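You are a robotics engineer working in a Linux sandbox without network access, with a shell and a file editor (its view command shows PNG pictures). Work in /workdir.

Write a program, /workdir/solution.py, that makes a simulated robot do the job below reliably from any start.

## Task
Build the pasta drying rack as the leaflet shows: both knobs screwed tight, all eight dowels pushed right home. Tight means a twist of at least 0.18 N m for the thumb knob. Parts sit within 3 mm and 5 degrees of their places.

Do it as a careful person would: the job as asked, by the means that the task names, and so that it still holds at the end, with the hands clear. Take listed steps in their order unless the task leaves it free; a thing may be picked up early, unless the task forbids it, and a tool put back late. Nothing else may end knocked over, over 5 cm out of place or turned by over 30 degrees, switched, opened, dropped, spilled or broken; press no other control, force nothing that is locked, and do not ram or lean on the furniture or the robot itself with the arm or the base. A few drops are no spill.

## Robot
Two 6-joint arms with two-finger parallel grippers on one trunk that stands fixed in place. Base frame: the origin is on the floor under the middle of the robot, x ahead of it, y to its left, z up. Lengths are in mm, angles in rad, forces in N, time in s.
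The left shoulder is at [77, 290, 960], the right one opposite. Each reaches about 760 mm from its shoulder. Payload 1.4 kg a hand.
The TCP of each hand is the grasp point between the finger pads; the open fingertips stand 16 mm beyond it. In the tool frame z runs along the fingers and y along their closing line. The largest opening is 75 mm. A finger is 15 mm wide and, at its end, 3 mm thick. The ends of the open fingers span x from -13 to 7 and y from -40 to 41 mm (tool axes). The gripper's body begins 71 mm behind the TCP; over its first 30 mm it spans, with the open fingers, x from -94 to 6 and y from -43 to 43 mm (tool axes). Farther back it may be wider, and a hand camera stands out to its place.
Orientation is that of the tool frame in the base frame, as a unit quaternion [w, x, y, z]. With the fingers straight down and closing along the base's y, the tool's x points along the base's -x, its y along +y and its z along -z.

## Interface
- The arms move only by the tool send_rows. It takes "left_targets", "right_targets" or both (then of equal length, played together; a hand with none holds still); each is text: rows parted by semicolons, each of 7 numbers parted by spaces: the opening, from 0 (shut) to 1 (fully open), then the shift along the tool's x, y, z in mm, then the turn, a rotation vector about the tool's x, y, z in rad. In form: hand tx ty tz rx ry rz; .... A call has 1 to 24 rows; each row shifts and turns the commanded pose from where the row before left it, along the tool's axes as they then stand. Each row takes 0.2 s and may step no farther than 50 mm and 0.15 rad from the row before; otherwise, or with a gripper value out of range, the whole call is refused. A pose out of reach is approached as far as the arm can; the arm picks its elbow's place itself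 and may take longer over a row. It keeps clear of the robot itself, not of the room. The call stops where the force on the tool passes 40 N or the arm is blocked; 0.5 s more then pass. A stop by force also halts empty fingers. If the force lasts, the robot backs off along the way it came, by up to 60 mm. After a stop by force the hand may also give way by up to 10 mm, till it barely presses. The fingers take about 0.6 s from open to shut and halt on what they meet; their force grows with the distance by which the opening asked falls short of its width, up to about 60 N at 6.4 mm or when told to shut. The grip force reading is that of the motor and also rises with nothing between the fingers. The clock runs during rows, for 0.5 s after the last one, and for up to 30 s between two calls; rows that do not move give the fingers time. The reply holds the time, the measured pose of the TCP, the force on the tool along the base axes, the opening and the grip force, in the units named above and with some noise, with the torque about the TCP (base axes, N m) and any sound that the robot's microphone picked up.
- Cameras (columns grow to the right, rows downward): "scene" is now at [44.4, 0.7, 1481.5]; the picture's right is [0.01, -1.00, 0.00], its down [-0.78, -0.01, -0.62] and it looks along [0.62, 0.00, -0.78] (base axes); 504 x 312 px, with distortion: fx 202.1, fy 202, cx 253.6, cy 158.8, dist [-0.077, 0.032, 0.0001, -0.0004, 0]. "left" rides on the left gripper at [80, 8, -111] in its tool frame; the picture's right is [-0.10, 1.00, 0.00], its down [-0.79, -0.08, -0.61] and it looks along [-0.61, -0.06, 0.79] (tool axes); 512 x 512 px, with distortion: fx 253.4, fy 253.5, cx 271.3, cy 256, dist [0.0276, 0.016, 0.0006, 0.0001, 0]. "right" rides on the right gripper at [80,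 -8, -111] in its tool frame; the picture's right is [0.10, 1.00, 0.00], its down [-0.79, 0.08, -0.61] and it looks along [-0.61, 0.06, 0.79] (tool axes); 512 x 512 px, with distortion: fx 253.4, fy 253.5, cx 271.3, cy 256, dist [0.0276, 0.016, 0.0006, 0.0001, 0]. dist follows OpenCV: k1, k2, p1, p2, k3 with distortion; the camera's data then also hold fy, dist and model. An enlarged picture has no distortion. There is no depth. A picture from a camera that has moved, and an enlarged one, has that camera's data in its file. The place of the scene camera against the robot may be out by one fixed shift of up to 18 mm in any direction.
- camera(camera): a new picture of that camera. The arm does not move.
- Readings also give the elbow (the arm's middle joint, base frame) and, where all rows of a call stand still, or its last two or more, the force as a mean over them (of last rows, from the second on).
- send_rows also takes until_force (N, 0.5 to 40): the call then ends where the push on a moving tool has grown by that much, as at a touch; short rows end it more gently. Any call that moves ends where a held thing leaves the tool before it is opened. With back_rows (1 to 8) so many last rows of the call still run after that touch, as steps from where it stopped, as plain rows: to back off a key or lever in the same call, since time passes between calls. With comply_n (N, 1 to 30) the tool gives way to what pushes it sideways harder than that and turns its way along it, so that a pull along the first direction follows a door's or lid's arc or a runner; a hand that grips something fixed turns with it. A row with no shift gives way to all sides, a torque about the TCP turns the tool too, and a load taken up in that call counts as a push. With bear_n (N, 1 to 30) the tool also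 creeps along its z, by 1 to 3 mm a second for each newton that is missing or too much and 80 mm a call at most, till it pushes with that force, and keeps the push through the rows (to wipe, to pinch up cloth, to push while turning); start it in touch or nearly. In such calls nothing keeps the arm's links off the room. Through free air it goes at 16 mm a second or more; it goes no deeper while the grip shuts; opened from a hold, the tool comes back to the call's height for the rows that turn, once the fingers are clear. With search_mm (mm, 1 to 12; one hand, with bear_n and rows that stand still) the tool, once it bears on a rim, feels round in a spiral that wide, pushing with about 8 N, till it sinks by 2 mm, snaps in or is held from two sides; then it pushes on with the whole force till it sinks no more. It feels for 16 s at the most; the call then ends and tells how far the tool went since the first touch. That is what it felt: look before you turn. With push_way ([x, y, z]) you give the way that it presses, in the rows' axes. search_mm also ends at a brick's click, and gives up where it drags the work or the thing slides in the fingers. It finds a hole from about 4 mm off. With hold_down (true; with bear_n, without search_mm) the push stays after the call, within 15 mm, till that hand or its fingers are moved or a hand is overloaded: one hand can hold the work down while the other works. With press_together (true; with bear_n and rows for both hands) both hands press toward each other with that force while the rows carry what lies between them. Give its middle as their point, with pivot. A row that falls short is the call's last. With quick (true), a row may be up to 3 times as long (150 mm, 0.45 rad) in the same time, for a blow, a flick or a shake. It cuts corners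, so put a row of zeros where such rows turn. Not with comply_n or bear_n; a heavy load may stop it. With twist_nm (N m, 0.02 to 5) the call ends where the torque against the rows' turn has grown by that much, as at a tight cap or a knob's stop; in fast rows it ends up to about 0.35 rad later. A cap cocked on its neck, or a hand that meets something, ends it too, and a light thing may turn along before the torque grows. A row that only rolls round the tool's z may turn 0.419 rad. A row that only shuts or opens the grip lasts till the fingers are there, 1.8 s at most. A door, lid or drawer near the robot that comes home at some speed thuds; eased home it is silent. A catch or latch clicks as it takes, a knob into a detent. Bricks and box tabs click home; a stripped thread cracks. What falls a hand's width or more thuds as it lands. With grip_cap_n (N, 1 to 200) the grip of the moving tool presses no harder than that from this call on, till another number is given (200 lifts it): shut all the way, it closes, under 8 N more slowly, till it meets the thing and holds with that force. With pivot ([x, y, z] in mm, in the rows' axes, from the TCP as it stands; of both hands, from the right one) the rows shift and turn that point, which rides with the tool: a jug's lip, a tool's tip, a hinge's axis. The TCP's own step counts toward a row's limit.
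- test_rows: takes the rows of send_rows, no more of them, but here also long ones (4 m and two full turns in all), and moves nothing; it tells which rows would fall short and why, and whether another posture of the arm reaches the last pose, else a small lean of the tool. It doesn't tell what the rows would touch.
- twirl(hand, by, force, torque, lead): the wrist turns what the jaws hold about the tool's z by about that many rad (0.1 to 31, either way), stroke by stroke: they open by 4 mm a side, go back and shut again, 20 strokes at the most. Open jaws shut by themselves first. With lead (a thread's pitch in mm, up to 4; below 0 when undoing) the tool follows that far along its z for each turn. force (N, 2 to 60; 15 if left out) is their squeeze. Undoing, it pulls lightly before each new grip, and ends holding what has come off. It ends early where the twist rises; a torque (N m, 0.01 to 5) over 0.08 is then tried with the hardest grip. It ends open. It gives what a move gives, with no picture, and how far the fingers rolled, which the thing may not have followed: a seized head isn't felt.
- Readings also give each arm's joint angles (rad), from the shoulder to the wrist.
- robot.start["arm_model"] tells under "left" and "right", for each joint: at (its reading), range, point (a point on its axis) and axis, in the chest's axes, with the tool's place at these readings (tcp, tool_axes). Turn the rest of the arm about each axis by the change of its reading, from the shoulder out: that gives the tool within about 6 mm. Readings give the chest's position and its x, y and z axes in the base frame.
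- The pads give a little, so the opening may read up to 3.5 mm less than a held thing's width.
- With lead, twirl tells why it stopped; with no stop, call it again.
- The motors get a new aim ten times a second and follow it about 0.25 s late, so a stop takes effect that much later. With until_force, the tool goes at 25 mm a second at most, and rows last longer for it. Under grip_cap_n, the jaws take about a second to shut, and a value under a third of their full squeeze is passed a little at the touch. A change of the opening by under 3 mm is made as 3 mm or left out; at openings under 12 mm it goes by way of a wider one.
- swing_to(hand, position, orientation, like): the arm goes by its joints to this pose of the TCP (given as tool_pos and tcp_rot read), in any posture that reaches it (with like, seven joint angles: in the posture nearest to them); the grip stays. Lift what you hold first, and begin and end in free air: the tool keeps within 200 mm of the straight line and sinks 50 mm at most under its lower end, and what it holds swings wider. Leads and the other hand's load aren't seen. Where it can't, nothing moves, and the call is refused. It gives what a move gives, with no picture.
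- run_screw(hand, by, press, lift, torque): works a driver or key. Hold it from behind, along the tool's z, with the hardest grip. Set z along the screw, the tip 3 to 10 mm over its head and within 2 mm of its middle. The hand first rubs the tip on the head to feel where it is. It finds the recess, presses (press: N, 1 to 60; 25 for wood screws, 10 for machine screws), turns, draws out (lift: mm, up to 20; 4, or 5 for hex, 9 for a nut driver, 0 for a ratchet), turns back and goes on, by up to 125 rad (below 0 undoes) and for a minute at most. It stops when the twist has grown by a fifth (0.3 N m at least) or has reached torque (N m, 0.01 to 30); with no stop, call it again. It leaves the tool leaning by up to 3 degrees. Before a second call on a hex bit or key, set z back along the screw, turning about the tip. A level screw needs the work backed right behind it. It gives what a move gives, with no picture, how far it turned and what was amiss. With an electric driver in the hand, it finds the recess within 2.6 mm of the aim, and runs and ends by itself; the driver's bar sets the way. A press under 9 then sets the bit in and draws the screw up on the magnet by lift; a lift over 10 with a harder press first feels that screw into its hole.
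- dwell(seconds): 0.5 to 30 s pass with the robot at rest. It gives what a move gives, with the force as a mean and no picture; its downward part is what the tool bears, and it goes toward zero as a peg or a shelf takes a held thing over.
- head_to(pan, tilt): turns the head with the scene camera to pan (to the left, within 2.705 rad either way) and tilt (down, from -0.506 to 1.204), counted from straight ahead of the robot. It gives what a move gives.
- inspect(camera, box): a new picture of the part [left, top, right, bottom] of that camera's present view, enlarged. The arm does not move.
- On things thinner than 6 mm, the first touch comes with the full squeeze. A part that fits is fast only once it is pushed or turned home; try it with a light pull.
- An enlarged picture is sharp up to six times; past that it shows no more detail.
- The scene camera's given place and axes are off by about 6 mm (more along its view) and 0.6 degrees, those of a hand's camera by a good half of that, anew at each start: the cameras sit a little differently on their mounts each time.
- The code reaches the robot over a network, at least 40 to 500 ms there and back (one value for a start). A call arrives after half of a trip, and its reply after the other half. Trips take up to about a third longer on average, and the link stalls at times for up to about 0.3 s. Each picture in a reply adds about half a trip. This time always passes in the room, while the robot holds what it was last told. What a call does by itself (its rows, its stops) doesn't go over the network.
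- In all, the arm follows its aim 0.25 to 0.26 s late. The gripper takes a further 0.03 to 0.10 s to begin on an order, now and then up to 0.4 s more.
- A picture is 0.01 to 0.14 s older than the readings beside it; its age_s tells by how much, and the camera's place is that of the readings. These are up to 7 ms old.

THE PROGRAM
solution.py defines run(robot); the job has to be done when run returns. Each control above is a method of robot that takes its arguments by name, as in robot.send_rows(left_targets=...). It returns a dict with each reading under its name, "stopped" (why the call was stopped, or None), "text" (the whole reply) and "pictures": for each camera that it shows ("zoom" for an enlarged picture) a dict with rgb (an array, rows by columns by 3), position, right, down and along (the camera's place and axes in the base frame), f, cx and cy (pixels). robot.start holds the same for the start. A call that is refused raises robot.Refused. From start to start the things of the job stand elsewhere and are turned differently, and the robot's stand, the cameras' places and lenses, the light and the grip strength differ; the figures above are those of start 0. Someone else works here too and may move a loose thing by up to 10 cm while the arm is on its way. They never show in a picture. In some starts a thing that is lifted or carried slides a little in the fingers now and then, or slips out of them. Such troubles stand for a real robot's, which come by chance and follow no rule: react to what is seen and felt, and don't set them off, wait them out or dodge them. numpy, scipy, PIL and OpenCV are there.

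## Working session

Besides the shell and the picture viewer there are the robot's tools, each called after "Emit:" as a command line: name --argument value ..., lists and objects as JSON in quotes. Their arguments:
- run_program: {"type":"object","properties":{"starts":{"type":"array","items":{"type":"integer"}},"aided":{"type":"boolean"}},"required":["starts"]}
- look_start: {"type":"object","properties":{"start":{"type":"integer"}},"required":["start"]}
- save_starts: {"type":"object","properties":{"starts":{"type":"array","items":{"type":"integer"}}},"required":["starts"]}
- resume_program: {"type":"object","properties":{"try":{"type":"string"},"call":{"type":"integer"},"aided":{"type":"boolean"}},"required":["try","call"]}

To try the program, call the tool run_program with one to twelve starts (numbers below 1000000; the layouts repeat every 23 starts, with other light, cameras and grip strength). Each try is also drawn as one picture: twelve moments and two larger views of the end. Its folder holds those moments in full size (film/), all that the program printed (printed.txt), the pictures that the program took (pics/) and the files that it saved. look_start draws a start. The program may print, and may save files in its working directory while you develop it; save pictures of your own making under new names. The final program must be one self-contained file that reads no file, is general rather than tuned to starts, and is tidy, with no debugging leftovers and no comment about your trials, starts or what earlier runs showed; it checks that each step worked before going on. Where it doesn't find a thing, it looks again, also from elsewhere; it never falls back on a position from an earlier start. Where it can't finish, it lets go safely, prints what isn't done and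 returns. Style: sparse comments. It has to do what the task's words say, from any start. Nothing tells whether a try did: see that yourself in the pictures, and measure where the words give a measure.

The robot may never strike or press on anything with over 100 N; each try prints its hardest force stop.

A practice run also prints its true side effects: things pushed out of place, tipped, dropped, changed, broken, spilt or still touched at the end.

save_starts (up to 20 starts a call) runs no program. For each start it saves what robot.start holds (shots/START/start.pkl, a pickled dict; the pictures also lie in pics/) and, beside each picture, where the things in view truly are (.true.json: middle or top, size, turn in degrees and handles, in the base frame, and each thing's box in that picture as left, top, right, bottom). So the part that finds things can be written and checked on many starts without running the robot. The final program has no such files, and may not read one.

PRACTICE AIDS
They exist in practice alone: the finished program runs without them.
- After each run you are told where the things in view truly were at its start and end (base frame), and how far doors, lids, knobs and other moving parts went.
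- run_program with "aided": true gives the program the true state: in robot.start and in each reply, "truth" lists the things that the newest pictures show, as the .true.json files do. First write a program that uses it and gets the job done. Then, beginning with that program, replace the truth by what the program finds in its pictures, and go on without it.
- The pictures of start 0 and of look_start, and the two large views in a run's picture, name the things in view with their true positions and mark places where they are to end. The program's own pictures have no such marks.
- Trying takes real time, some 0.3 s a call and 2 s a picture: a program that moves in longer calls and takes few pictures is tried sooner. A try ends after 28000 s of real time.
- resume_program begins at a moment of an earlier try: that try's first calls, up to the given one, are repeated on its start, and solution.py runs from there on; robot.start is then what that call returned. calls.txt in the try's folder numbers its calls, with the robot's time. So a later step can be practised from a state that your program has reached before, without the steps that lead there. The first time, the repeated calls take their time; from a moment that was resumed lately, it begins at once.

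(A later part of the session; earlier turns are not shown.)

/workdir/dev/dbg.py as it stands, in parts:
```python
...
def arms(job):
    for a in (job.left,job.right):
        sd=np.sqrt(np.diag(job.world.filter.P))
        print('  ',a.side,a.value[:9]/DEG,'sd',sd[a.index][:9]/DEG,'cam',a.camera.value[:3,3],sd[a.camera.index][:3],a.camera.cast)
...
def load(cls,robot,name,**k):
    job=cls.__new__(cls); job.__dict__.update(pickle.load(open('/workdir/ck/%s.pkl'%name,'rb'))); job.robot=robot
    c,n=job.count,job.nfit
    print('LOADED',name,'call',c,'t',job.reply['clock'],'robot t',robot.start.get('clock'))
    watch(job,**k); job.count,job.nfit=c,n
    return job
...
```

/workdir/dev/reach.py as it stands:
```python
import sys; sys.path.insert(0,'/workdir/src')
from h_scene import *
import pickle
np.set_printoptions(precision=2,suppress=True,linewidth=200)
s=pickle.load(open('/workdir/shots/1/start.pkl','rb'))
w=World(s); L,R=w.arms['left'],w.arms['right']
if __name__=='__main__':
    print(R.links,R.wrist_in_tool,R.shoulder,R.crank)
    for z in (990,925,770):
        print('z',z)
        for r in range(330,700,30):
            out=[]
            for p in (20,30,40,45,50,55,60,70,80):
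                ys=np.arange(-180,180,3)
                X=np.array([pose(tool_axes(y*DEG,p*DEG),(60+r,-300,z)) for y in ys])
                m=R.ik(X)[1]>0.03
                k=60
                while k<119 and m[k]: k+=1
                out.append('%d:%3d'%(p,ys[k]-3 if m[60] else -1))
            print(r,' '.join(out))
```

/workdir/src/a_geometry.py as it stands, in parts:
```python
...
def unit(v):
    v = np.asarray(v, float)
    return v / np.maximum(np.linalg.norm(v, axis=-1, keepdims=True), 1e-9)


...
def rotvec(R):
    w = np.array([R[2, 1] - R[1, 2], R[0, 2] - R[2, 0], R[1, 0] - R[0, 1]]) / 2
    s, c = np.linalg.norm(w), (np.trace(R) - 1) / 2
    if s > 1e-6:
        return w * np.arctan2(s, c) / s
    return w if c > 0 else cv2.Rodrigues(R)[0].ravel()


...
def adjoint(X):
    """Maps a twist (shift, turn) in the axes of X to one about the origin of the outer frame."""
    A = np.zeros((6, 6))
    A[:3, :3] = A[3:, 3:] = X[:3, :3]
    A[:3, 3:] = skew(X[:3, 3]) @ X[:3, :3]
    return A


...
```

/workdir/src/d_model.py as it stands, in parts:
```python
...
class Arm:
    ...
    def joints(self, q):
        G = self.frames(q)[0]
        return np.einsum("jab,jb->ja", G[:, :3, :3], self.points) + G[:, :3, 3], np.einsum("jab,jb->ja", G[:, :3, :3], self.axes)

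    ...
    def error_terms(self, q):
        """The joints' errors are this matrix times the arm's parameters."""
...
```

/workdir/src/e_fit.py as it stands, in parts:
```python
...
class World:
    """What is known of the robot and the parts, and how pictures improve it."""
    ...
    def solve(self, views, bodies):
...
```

```bash
cd /workdir/dev; cat > cal3.py <<'E'
from reach import *
import glob
log,start,mount=pickle.load(open(glob.glob('/workdir/runs/%03d_*/log.pkl'%int(sys.argv[1]))[0],'rb'))
w=World(start)
def cols(a,l):
    q=l['q']; P,A=a.joints(q); S=np.vstack([np.cross(P,A).T,A.T])*DEG
    T=a.error_terms(q); tq=T[:,6]+T[:,7]
    c={}
    c['off']=(S,2.)
    c['sagbig']=(S@T[:,6:7],.2); c['sagsmall']=(S@T[:,7:8],.6); c['play1']=(S@T[:,8:9],.2)
    c['sageach']=(S[:,1:]*tq[1:],.2)
    c['base']=(np.eye(6)[:,:3],6.)
    c['tilt']=(np.array([np.r_[np.cross(P[0],e),e] for e in (EX,EY)]).T*DEG,1.)
    c['len']=(np.array([np.r_[unit(P[k+1]-P[k]),0,0,0] for k in (1,2,3)]).T,3.)
    c['scale']=(S*(q-[0.4,0,1.8,.7,1.2,0])/DEG,.01)
    c['sin']=(np.c_[S*np.sin(q),S*np.cos(q)],.5)
    c['sin2']=(np.c_[S*np.sin(2*q),S*np.cos(2*q)],.3)
    c['playw']=(S[:,3:]*np.tanh(tq[3:]/.03),.2)
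    c['mount']=(adjoint(l['cam'])*[1,1,1,DEG*.3,DEG*.3,DEG*.3],.5)
    c['skew']=(np.array([np.r_[np.cross(P[k],e),e] for k in range(1,6) for e in (unit(np.cross(A[k],[.3,.5,.8])),unit(np.cross(A[k],np.cross(A[k],[.3,.5,.8]))))]).T*DEG,.3)
    return c
B=['off','sagbig','sagsmall','play1','mount']
for side in ('right','left'):
    a=w.arms[side]; L=[l for l in log if l['side']==side]; C=[cols(a,l) for l in L]
    for extra in ([],['base'],['tilt'],['len'],['scale'],['sin'],['sageach'],['playw'],['base','tilt'],['base','len'],['base','scale'],['base','sageach'],['base','tilt','len'],['base','tilt','len','sin','sageach','playw']):
        keys=B+extra; sg=np.concatenate([[C[0][k][1]]*C[0][k][0].shape[1] for k in keys]); x=np.zeros(len(sg))
        for it in range(3):
            Hs=[];rs=[];raw=[]
            for l,c in zip(L,C):
                H=np.hstack([c[k][0] for k in keys])
                qo=x[:6]*DEG
                X0=a.fk(l['q']+qo)@inv(a.fk(l['q']))@l['read']@mount[side]
                E=inv(X0)@l['cam']; r=np.r_[E[:3,3],rotvec(E[:3,:3])]
                H=adjoint(inv(l['cam']))@H; r=r+H[:,:6]@x[:6]
                Wt=np.linalg.inv(np.linalg.cholesky(l['P']+np.diag([.05,.05,.05]+[(.03*DEG)**2]*3)))
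                Hs.append(Wt@H); rs.append(Wt@r); raw.append((H,r))
            H=np.vstack(Hs); r=np.concatenate(rs)
            A=H.T@H+np.diag(1/sg**2); x=np.linalg.solve(A,H.T@r)
        res=np.array([r-H@x for H,r in raw]); Hh=np.vstack(Hs)
        chi=((np.concatenate(rs)-Hh@x)**2).sum()+((x/sg)**2).sum()
        print(side,extra,'chi %.0f/%d'%(chi,res.size),'rms',res.std(0)[:3],res.std(0)[3:]/DEG,'\n      off',x[:6],'s',x[6:9],'extra',x[15:27])
E
python3 cal3.py 14
```

```text
right [] chi 948/144 rms [0.92 0.7  0.51] [0.15 0.14 0.11] 
      off [0.26 0.17 0.05 0.62 1.45 0.87] s [-0.01 -0.1   0.  ] extra []
right ['base'] chi 809/144 rms [0.75 0.56 0.43] [0.14 0.14 0.1 ] 
      off [ 0.27 -0.2   0.91  0.16  1.45  0.82] s [0.02 0.03 0.  ] extra [2.15 0.77 2.69]
right ['tilt'] chi 741/144 rms [0.96 0.85 0.47] [0.13 0.11 0.11] 
      off [ 0.21  1.2  -0.06  0.49  1.27  0.93] s [-0.01  0.07  0.  ] extra [ 0.2  -0.96]
right ['len'] chi 812/144 rms [0.76 0.63 0.42] [0.14 0.14 0.1 ] 
      off [0.2  0.13 0.31 0.64 1.48 0.73] s [-0.01 -0.29  0.  ] extra [ 2.43  0.83 -1.25]
right ['scale'] chi 649/144 rms [0.8  0.7  0.48] [0.12 0.13 0.1 ] 
      off [ 0.29  0.22 -0.09  0.49  1.42  0.87] s [0.   0.23 0.  ] extra [-0.01  0.    0.    0.    0.01  0.  ]
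right ['sin'] chi 636/144 rms [0.78 0.66 0.49] [0.11 0.13 0.1 ] 
      off [ 0.03  0.1  -0.14  0.57  0.84  0.85] s [0.02 0.17 0.  ] extra [-0.24 -0.03  0.    0.1   0.81  0.04  0.41  0.2  -0.18 -0.13 -0.4   0.01]
right ['sageach'] chi 843/144 rms [0.87 0.74 0.44] [0.15 0.14 0.11] 
      off [0.29 0.2  0.01 0.56 1.62 0.87] s [ 0.   -0.44  0.  ] extra [-0.    0.    0.53 -0.52 -0.05]
right ['playw'] chi 943/144 rms [0.91 0.7  0.5 ] [0.15 0.14 0.11] 
      off [0.26 0.16 0.06 0.6  1.23 0.86] s [-0.01 -0.08  0.  ] extra [ 0.01  0.22 -0.03]
right ['base', 'tilt'] chi 510/144 rms [0.56 0.42 0.38] [0.08 0.09 0.09] 
      off [0.53 0.85 0.67 0.24 1.21 1.25] s [0.03 0.2  0.  ] extra [ 3.99 -0.93  0.32  0.12 -1.29]
right ['base', 'len'] chi 714/144 rms [0.76 0.65 0.39] [0.13 0.14 0.1 ] 
      off [0.3  0.29 0.25 0.43 1.49 0.83] s [ 0.   -0.14  0.  ] extra [ 5.13  2.04 -0.5  -0.2  -1.49 -4.96]
right ['base', 'scale'] chi 583/144 rms [0.69 0.48 0.41] [0.1  0.12 0.09] 
      off [ 0.31 -0.26  0.57  0.18  1.42  0.83] s [0.   0.44 0.  ] extra [ 2.35  1.51  0.14 -0.    0.   -0.    0.    0.01  0.  ]
right ['base', 'sageach'] chi 744/144 rms [0.7  0.48 0.38] [0.13 0.13 0.1 ] 
      off [ 0.34 -0.2   0.71  0.26  1.62  0.87] s [ 0.01 -0.24  0.  ] extra [ 2.28  0.64  1.55  0.02 -0.01  0.43 -0.48  0.02]
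right ['base', 'tilt', 'len'] chi 466/144 rms [0.53 0.34 0.37] [0.08 0.09 0.09] 
      off [0.54 1.02 0.22 0.41 1.22 1.26] s [0.02 0.05 0.  ] extra [ 5.83 -0.37 -1.54  0.   -1.1  -0.19 -0.79 -3.87]
right ['base', 'tilt', 'len', 'sin', 'sageach', 'playw'] chi 387/144 rms [0.48 0.32 0.33] [0.07 0.08 0.07] 
      off [-0.21  0.94  0.52  0.5   0.99  1.16] s [0.01 0.18 0.  ] extra [ 3.17 -0.72 -1.59  0.14 -1.39  1.34  1.14 -0.83 -0.43  0.1   0.1  -0.2 ]
left [] chi 1678/138 rms [1.58 2.25 1.03] [0.23 0.21 0.14] 
      off [ 0.54 -1.51  1.82 -2.47  0.89  2.53] s [0.16 0.68 0.  ] extra []
left ['base'] chi 581/138 rms [0.51 0.55 0.41] [0.1  0.12 0.11] 
      off [ 0.1  -0.43  0.34 -2.23  0.8   2.03] s [0.04 0.38 0.  ] extra [-8.98  0.88  0.55]
left ['tilt'] chi 1398/138 rms [1.34 1.9  1.07] [0.18 0.16 0.13] 
      off [ 0.55 -0.46  1.7  -2.57  0.75  2.45] s [0.17 0.88 0.  ] extra [-0.13 -1.03]
left ['len'] chi 1050/138 rms [1.15 1.13 0.74] [0.15 0.16 0.13] 
      off [ 0.51 -0.    0.1  -2.53  0.87  2.54] s [0.07 0.63 0.  ] extra [-5.35 -3.9  -5.84]
left ['scale'] chi 1277/138 rms [1.02 1.74 0.93] [0.16 0.16 0.14] 
      off [ 0.68 -2.13  2.29 -3.29  0.87  2.6 ] s [-0.09  1.18  0.  ] extra [ 0.    0.02 -0.01 -0.    0.01  0.  ]
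left ['sin'] chi 1284/138 rms [1.1  1.71 0.91] [0.15 0.17 0.13] 
      off [ 0.17 -2.66  2.48 -4.06  1.38  2.55] s [-0.2   1.07  0.  ] extra [ 0.35  1.75 -0.01  0.4  -0.23  0.05  0.42  0.3   1.    0.9  -0.86  0.02]
left ['sageach'] chi 1621/138 rms [1.51 2.13 1.1 ] [0.22 0.2  0.14] 
      off [ 0.54 -1.56  1.8  -2.53  0.94  2.52] s [0.05 0.72 0.  ] extra [ 0.11 -0.06  0.1  -0.31  0.3 ]
left ['playw'] chi 1590/138 rms [1.57 2.31 0.95] [0.24 0.21 0.13] 
      off [ 0.58 -1.44  1.84 -2.63  0.87  2.57] s [0.14 0.42 0.  ] extra [0.24 0.1  0.05]
left ['base', 'tilt'] chi 497/138 rms [0.46 0.39 0.33] [0.09 0.1  0.1 ] 
      off [ 0.27  0.29  0.15 -2.22  0.75  2.21] s [0.05 0.5  0.  ] extra [-8.48  2.01 -0.24 -0.12 -0.7 ]
left ['base', 'len'] chi 552/138 rms [0.58 0.46 0.37] [0.1  0.12 0.11] 
      off [ 0.11 -0.04 -0.22 -2.07  0.82  2.01] s [0.03 0.32 0.  ] extra [-7.46  0.06 -1.5  -0.84 -1.36 -2.64]
left ['base', 'scale'] chi 453/138 rms [0.47 0.46 0.37] [0.09 0.09 0.1 ] 
      off [ 0.15 -0.31  0.07 -2.12  0.76  2.02] s [0.03 0.41 0.  ] extra [-9.13  0.85 -1.38 -0.01 -0.   -0.   -0.    0.01  0.  ]
left ['base', 'sageach'] chi 540/138 rms [0.49 0.44 0.38] [0.1  0.1  0.11] 
      off [ 0.21 -0.35  0.15 -2.19  0.92  2.08] s [0.02 0.11 0.  ] extra [-9.27  1.46 -0.01  0.02  0.    0.34 -0.32 -0.02]
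left ['base', 'tilt', 'len'] chi 488/138 rms [0.47 0.35 0.33] [0.09 0.1  0.1 ] 
      off [ 0.27  0.45 -0.11 -2.16  0.76  2.21] s [0.04 0.51 0.  ] extra [-7.18  1.21 -1.13 -0.12 -0.67 -1.12 -0.96 -1.43]
left ['base', 'tilt', 'len', 'sin', 'sageach', 'playw'] chi 349/138 rms [0.33 0.37 0.29] [0.08 0.08 0.09] 
      off [ 0.04  0.31 -0.62 -1.69  0.83  2.19] s [ 0.01 -0.05  0.  ] extra [-8.35  1.86 -1.5   0.11 -0.36 -0.4  -1.32  0.32 -0.26 -0.06  0.2  -0.13]
```

```bash
cd /workdir; wc -l src/*.py dev/*.py; ls runs | tail -5
```

```text
  134 src/a_geometry.py
  212 src/b_shapes.py
   98 src/c_picture.py
  271 src/d_model.py
  163 src/e_fit.py
   91 src/f_find.py
  208 src/g_motion.py
  107 src/h_scene.py
   35 src/i_hand.py
   70 dev/cal0.py
   39 dev/cal1.py
   11 dev/cal2.py
   41 dev/cal3.py
   68 dev/dbg.py
    3 dev/ed.py
   51 dev/exp.py
   73 dev/fingers.py
   44 dev/kin.py
    8 dev/mont.py
   20 dev/reach.py
   13 dev/rect.py
   10 dev/show.py
   61 dev/vis0.py
 1831 total
010_start1
011_start7
012_start7
013_start7
014_start7
```

```bash
cd /workdir; cat src/a_geometry.py src/b_shapes.py src/c_picture.py
```

```text
import cv2
import numpy as np
from scipy.sparse.csgraph import dijkstra
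from scipy.spatial import ConvexHull
from scipy.spatial.distance import cdist
from scipy.spatial.transform import Rotation

EX, EY, EZ = np.eye(3)
DEG = np.pi / 180


def unit(v):
    v = np.asarray(v, float)
    return v / np.maximum(np.linalg.norm(v, axis=-1, keepdims=True), 1e-9)


def skew(v):
    return np.array([[0, -v[2], v[1]], [v[2], 0, -v[0]], [-v[1], v[0], 0]], float)


def rot(v):
    return cv2.Rodrigues(np.asarray(v, float).reshape(3, 1))[0]


def rotvec(R):
    w = np.array([R[2, 1] - R[1, 2], R[0, 2] - R[2, 0], R[1, 0] - R[0, 1]]) / 2
    s, c = np.linalg.norm(w), (np.trace(R) - 1) / 2
    if s > 1e-6:
        return w * np.arctan2(s, c) / s
    return w if c > 0 else cv2.Rodrigues(R)[0].ravel()


def from_quaternion(q):
    q = unit(q)
    K = skew(q[1:])
    return np.eye(3) + 2 * q[0] * K + 2 * K @ K


def orthonormal(M):
    u, _, vt = np.linalg.svd(np.asarray(M, float))
    return u @ vt


def pose(R=None, p=(0, 0, 0)):
    X = np.eye(4)
    if R is not None:
        X[:3, :3] = R
    X[:3, 3] = p
    return X


def shift(*p):
    return pose(None, p[0] if len(p) == 1 else p)


def flat(p, yaw=0.0):
    return pose(rot(EZ * yaw), p)


def turn_about(point, w):
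    R = rot(w)
    return pose(R, point - R @ point)


def inv(X):
    return pose(X[:3, :3].T, -X[:3, :3].T @ X[:3, 3])


def apply(X, P):
    return np.asarray(P, float) @ X[:3, :3].T + X[:3, 3]


def adjoint(X):
    """Maps a twist (shift, turn) in the axes of X to one about the origin of the outer frame."""
    A = np.zeros((6, 6))
    A[:3, :3] = A[3:, 3:] = X[:3, :3]
    A[:3, 3:] = skew(X[:3, 3]) @ X[:3, :3]
    return A


def gap(A, B):
    """Shift and turn that lead from pose A to pose B, in the outer axes."""
    return B[:3, 3] - A[:3, 3], rotvec(B[:3, :3] @ A[:3, :3].T)


def between(A, B, t):
    d, w = gap(A, B)
    return pose(rot(w * t) @ A[:3, :3], A[:3, 3] + d * t)


def heading(X):
    return np.arctan2(X[1, 0], X[0, 0])


def wrap(angle, period):
    return (angle + period / 2) % period - period / 2


def lean(X):
    return np.arccos(np.clip(X[2, 2], -1, 1))


def tool_axes(yaw, pitch, roll=0.0):
    """Fingers along the heading yaw and pitch below level; at roll 0 they close level, camera beneath."""
    return rot(EZ * yaw) @ rot(EY * (pitch + np.pi / 2)) @ rot(EZ * roll)


def corners(lo, hi):
    return np.array([[x, y, z] for x in (lo[0], hi[0]) for y in (lo[1], hi[1]) for z in (lo[2], hi[2])], float)


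def planes_of(points):
    return np.unique(ConvexHull(points).equations.round(5), axis=0)


def box_planes(lo, hi):
    return np.vstack([np.c_[np.eye(3), -np.asarray(hi, float)], np.c_[-np.eye(3), np.asarray(lo, float)]])


def behind(P, eye, planes, grow):
    """Which points the convex solid, grown by so much, hides from the eye."""
    at_p = P @ planes[:, :3].T + planes[:, 3] - grow
    rate = (planes[:, :3] @ eye + planes[:, 3] - grow) - at_p
    t = -at_p / np.where(np.abs(rate) < 1e-9, 1e-9, rate)
    enter = np.where(rate < 0, t, 0).max(1)
    leave = np.where(rate >= 0, t, 1).min(1)
    return leave > np.maximum(enter, 0)


def box_distance(P, X, lo, hi):
    """Signed distance of points from a box that stands at pose X."""
    p = (P - X[:3, 3]) @ X[:3, :3]
    d = np.maximum(lo - p, p - hi)
    return np.linalg.norm(np.maximum(d, 0), axis=-1) + np.minimum(d.max(-1), 0)
from a_geometry import *

# Sizes of the kit in mm.
BOARD = np.array([320.0, 840.0, 12.0])
FOOT = np.array([250.0, 120.0, 20.0])
BEAM = np.array([240.0, 44.0, 30.0])
POST_SPAN = 100.0
SOCKET, BEVEL = 16.4, 1.0
TENON, POST_TOP, STUD_TOP = 18.0, 188.0, 224.0
HOLES = (63.0, 21.0, -21.0, -63.0)
DOWEL_R, DOWEL_HALF, DOWEL_REST = 6.0, 75.0, 14.0
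KNOB_R, KNOB_H = 16.0, 17.0


class Edges:
    """Collects outline samples: place, direction, way into the surface, and the model's own doubt."""

    def __init__(self, eye, step):
        self.eye, self.step, self.rows = eye, step, []

    def add(self, P, along, inward, doubt):
        row = np.zeros((len(P), 10))
        row[:, :3], row[:, 3:6], row[:, 6:9], row[:, 9] = P, along, inward, doubt
        self.rows.append(row)

    def points(self, a, b):
        n = int(np.clip(np.linalg.norm(b - a) / self.step, 2, 400))
        return a + (b - a) * ((np.arange(n) + 0.5) / n)[:, None]

    def line(self, a, b, inward, doubt=0.1):
        a, b = np.asarray(a, float), np.asarray(b, float)
        self.add(self.points(a, b), unit(b - a), inward, doubt)

    def box(self, lo, hi, round_r=0.0, keep=lambda axis, middle: True, doubt=0.1):
        ends, E = np.array([lo, hi], float), np.eye(3)
        for axis in range(3):
            i, j = (axis + 1) % 3, (axis + 2) % 3
            for si in (0, 1):
                for sj in (0, 1):
                    a, b = ends.copy()
                    a[i] = b[i] = ends[si, i]
                    a[j] = b[j] = ends[sj, j]
                    ni, nj = E[i] * (2 * si - 1), E[j] * (2 * sj - 1)
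                    sight = self.eye - a
                    sees_i, sees_j = sight @ ni > 0, sight @ nj > 0
                    if not (sees_i or sees_j) or not keep(axis, (a + b) / 2):
                        continue
                    if sees_i and sees_j:
                        out, extra = unit(ni + nj), round_r * 0.4
                    else:
                        out, extra = unit(np.cross(E[axis], sight)), 0.0
                        out = out * np.sign(out @ (ni + nj))
                    inset = (out - ni - nj) * round_r
                    self.line(a + inset, b + inset, -out if sees_i != sees_j else nj - ni, doubt + extra)

    def ring(self, centre, normal, radius, hole=False, doubt=0.1):
        """The rim of a round face, or of a hole in a face; from behind, a face shows only its near half."""
        centre, normal = np.asarray(centre, float), np.asarray(normal, float)
        facing = (self.eye - centre) @ normal > 0
        if hole and not facing:
            return
        u = unit(np.cross(normal, [0.3, 0.5, 0.8]))
        n = int(np.clip(2 * np.pi * radius / self.step, 8, 120))
        t = np.arange(n)[:, None] * 2 * np.pi / n
        out = u * np.cos(t) + np.cross(normal, u) * np.sin(t)
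        if not facing:
            out = out[out @ unit(self.eye - centre) > 0.25]
        inward = out if hole else -out if facing else -normal
        self.add(centre + out * radius, np.cross(normal, out), inward, doubt)

    def rod(self, a, b, radius, doubt=0.1):
        a, b = np.asarray(a, float), np.asarray(b, float)
        axis = unit(b - a)
        sight = self.eye - a
        sight = sight - axis * (sight @ axis)
        c = min(radius / max(np.linalg.norm(sight), 1e-6), 1.0)
        for side in (-1, 1):
            out = unit(sight) * c + side * np.cross(axis, unit(sight)) * np.sqrt(1 - c * c)
            self.line(a + out * radius, b + out * radius, -out, doubt)


class Shape:
    """Boxes serve for clearance, solids for hiding, outline() for fitting to pictures."""
    colour, boxes, solids, exposed = None, (), (), False

    def __init__(self):
        self.boxes = [(np.array(lo, float), np.array(hi, float)) for lo, hi in self.boxes]
        self.solids = self.solids or [box_planes(lo, hi) for lo, hi in self.boxes]
        self.corners = np.vstack([corners(lo, hi) for lo, hi in self.boxes])

    def outline(self, e):
        pass

    def balls(self):
        found = []
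        for lo, hi in self.boxes:
            cell = np.clip(np.min(hi - lo), 8, 16)
            count = np.ceil((hi - lo) / cell - 0.01).astype(int)
            size = (hi - lo) / count
            grid = np.stack(np.meshgrid(*map(np.arange, count), indexing="ij"), -1).reshape(-1, 3)
            found.append(np.c_[lo + (grid + 0.5) * size, np.full(len(grid), size.max() * 0.55)])
        return np.vstack(found)


def prism(axis, start, end, radius):
    t = np.arange(12) * np.pi / 6
    planes = np.zeros((14, 4))
    planes[:12, (axis + 1) % 3], planes[:12, (axis + 2) % 3], planes[:12, 3] = np.cos(t), np.sin(t), -radius * 0.96
    planes[12:, axis], planes[12:, 3] = (1, -1), (-end, start)
    return planes


class Board(Shape):
    """Origin in the middle of its top; x points away from the robot."""
    colour = "blue"
    boxes = [(-BOARD * [0.5, 0.5, 1], BOARD * [0.5, 0.5, 0])]

    def outline(self, e):
        for s in (-1, 1):
            x, y = s * BOARD[0] / 2, s * BOARD[1] / 2
            e.line([x, 40 - BOARD[1] / 2, 0], [x, BOARD[1] / 2 - 40, 0], -s * EX, 0.8)
            e.line([40 - BOARD[0] / 2, y, 0], [BOARD[0] / 2 - 40, y, 0], -s * EY, 0.8)


class Foot(Shape):
    """Origin in its middle; x runs along it."""
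    colour = "red"
    boxes = [(-FOOT / 2, FOOT / 2)]

    def outline(self, e):
        e.box(-FOOT / 2, FOOT / 2)
        if e.eye[2] > FOOT[2] / 2:
            for x in (-POST_SPAN, POST_SPAN):
                for out in (EX, -EX, EY, -EY):
                    middle = np.array([x, 0, FOOT[2] / 2]) + out * (SOCKET / 2 + BEVEL)
                    if (e.eye - middle) @ (EZ - out) > 0:
                        middle = middle - (out + EZ) * BEVEL
                    half = np.cross(EZ, out) * SOCKET * 0.42
                    e.line(middle - half, middle + half, out, 0.2)


class Beam(Shape):
    """Origin in its middle; x runs along it, z along the studs' holes."""
    colour = "red"
    boxes = [(-BEAM / 2, BEAM / 2)]

    def outline(self, e):
        e.box(-BEAM / 2, BEAM / 2)
        for s in (-1, 1):
            for x in HOLES:
                e.ring([x, s * BEAM[1] / 2, 0], s * EY, 7.0, hole=True, doubt=0.45)
            for x in (-POST_SPAN, POST_SPAN):
                e.ring([x, 0, s * BEAM[2] / 2], s * EZ, 3.3, hole=True)


class Post(Shape):
    """Origin at the tenon's end; z runs up to the stud."""
    colour = "wood"
    boxes = [((-8, -8, 0), (8, 8, TENON)), ((-12, -12, TENON), (12, 12, POST_TOP)),
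             ((-3, -3, POST_TOP), (3, 3, STUD_TOP))]
    solids = [box_planes((-7.6, -7.6, 0.3), (7.6, 7.6, TENON)),
              box_planes((-11.4, -11.4, TENON + 0.6), (11.4, 11.4, POST_TOP - 0.6)), prism(2, POST_TOP, STUD_TOP - 1, 2.6)]

    def outline(self, e):
        e.box(*self.boxes[0], 0.8, lambda axis, middle: middle[2] < TENON - 1)
        e.box(*self.boxes[1], 1.5)
        e.rod(EZ * (POST_TOP + 2), EZ * (STUD_TOP - 1.5), 2.8, 0.25)


class Dowel(Shape):
    """Origin in its middle; x runs along it."""
    colour = "wood"
    boxes = [((-DOWEL_HALF, -DOWEL_R, -DOWEL_R), (DOWEL_HALF, DOWEL_R, DOWEL_R))]
    solids = [prism(0, 0.6 - DOWEL_HALF, DOWEL_HALF - 0.6, DOWEL_R - 0.2)]

    def outline(self, e):
        e.rod(EX * (2 - DOWEL_HALF), EX * (DOWEL_HALF - 2), DOWEL_R)
        for s in (-1, 1):
            e.ring(s * EX * (DOWEL_HALF - 0.6), s * EX, DOWEL_R - 0.3, doubt=0.3)


class Knob(Shape):
    """Origin in the middle of its underside."""
    colour = "dark"
    boxes = [((-15, -15, 0), (15, 15, KNOB_H))]
    solids = [prism(2, 0.3, 13, 14.3), prism(2, 13, KNOB_H - 0.3, 11.4)]

    def outline(self, e):
        e.ring(EZ * KNOB_H, EZ, 11.6, doubt=0.3)
        e.ring(EZ * 13.5, EZ, 14.6, doubt=0.4)
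        e.ring(EZ * 0, -EZ, 15.2, doubt=0.6)
        e.rod(EZ * 1, EZ * 12, 15.4, 0.6)


class Fingers(Shape):
    """The open fingers as their own camera sees them, in the tool frame."""
    colour, exposed = "dark", True
    boxes = [((-30, -40, -40), (6, 40, 16))]

    def outline(self, e):
        for s in (-1, 1):
            for a, b, inward in (((8.55, 39.3, 8.7), (8.55, 41.9, -6), -s * EY), ((8.55, 43.5, -15), (8.55, 53.85, -40), -s * EY),
                                 ((-10.4, 37.13, 7), (-32.9, 37.13, -26), EX)):
                e.line(np.multiply(a, (1, s, 1)), np.multiply(b, (1, s, 1)), inward, 0.05)


class Holder(Shape):
    boxes = [((-16.5, -16.5, 0), (16.5, 16.5, 16))]


class Rest(Shape):
    boxes = [((-57, -22, 0), (-47, 22, 12)), ((47, -22, 0), (57, 22, 12))]
from b_shapes import *

BOARD_HUE = np.array([-0.19, 0.18])


def soft(x):
    return 1 / (1 + np.exp(-np.clip(x, -20, 20)))


def hues(rgb, cast=(0.0, 0.0)):
    log = np.log(rgb + 5)
    return log[..., 0] - log[..., 1] - cast[0], log[..., 2] - log[..., 1] - cast[1]


def likeness(rgb, colour, cast):
    """How well pixels suit a material, from 0 to 1."""
    u, v = hues(rgb, cast)
    if colour == "blue":
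        return soft((v - u - 0.16) / 0.04)
    if colour == "red":
        return soft((u - 0.17) / 0.04) * soft((u + 0.9 * v - 0.03) / 0.03)
    if colour == "wood":
        return soft((u - v - 0.33) / 0.05) * soft((0.04 - u - 0.9 * v) / 0.03)
    if colour == "grey":
        return soft((0.2 - u + v) / 0.04) * soft((0.16 + u - v) / 0.04)
    return soft((105 - rgb.max(-1)) / 9) * soft((0.42 - u + v) / 0.05) * soft((0.36 + u - v) / 0.05)


def colour_cast(rgb):
    """The camera's cast, judged from the largest bluish patch, which is the board."""
    smooth = cv2.blur(rgb, (3, 3))
    u, v = hues(smooth)
    mask = (v - u > 0.09) & (smooth[..., 1] > 70) & (smooth.max(-1) < 250)
    count, labels, stats, _ = cv2.connectedComponentsWithStats(mask.astype(np.uint8), connectivity=4)
    if count < 2 or stats[1:, 4].max() < 1500:
        return None
    mask = labels == 1 + stats[1:, 4].argmax()
    mask &= v - u >= np.median((v - u)[mask])
    return np.array([np.median(u[mask]), np.median(v[mask])]) - BOARD_HUE * 1.08


def camera_pose(picture):
    return pose(orthonormal(np.array([picture["right"], picture["down"], picture["along"]]).T), picture["position"])


class View:
    def __init__(self, picture, camera):
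        self.rgb = np.ascontiguousarray(picture["rgb"], np.float32)
        self.size = np.array(self.rgb.shape[1::-1])
        self.f = np.array([picture["f"], picture.get("fy") or picture["f"]], float)
        self.c = np.array([picture["cx"], picture["cy"]], float)
        self.dist = np.zeros(5)
        if picture.get("dist") is not None:
            self.dist[:len(picture["dist"])] = picture["dist"][:5]
        self.camera = camera

    def project(self, P):
        """Pixels and depths of points."""
        p = apply(inv(self.camera.pose()), P)
        z = np.maximum(p[..., 2], 1e-3)
        x, y = np.clip(p[..., 0] / z, -50, 50), np.clip(p[..., 1] / z, -50, 50)
        k1, k2, p1, p2, k3 = self.dist
        r = np.minimum(x * x + y * y, 3)
        g = 1 + r * (k1 + r * (k2 + r * k3))
        xy = np.stack([x * g + 2 * p1 * x * y + p2 * (r + 2 * x * x), y * g + p1 * (r + 2 * y * y) + 2 * p2 * x * y], -1)
        return xy * self.f + self.c, p[..., 2]

    def shows(self, P, border=4):
        uv, depth = self.project(P)
        return (depth > 20) & (uv > border).all(-1) & (uv < self.size - 1 - border).all(-1)

    def on_level(self, uv, z):
        K = np.array([[self.f[0], 0, self.c[0]], [0, self.f[1], self.c[1]], [0, 0, 1]])
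        xy = cv2.undistortPoints(np.asarray(uv, float).reshape(-1, 1, 2), K, self.dist).reshape(-1, 2)
        C = self.camera.pose()
        rays = np.c_[xy, np.ones(len(xy))] @ C[:3, :3].T
        return C[:3, 3] + rays * ((z - C[2, 3]) / rays[:, 2])[:, None]

    def sample(self, uv):
        uv = np.clip(uv, -10, 5000).astype(np.float32)
        return cv2.remap(self.rgb, uv[..., 0], uv[..., 1], cv2.INTER_LINEAR, borderMode=cv2.BORDER_REPLICATE)

    def profiles(self, uv, normal, reach, colour):
        """Edge strength along each normal from -reach to reach: raw, and weighed by the colour on the inner side."""
        steps = np.arange(-reach - 3, reach + 4.0)
        tangent = normal[:, ::-1] * [-1, 1]
        rgb = sum(self.sample((uv + k * tangent)[:, None] + steps[:, None] * normal[:, None]) for k in (-2, -1, 0, 1, 2)) / 5
        rise = np.linalg.norm(rgb[:, 4:-2] - rgb[:, 2:-4], axis=2) / 2
        strength = np.maximum(rise - 1.2, 0) / (rgb[:, 3:-3].mean(2) + 25)
        strength = strength / (strength + 0.045)
        inner = rgb[:, 1:-5] if colour != "dark" else rgb[:, :-6]
        suits = likeness(inner, colour, self.camera.cast)
        if colour != "blue":
            suits = np.maximum(suits, 0.6 * soft((45 - inner.max(-1)) / 6))
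        if colour in ("red", "wood"):
            u, v = hues(inner, self.camera.cast)
            suits = np.maximum(suits, 0.5 * soft((u - v - 0.2) / 0.05))
        return rise, strength * (0.3 + 0.7 * suits)
```

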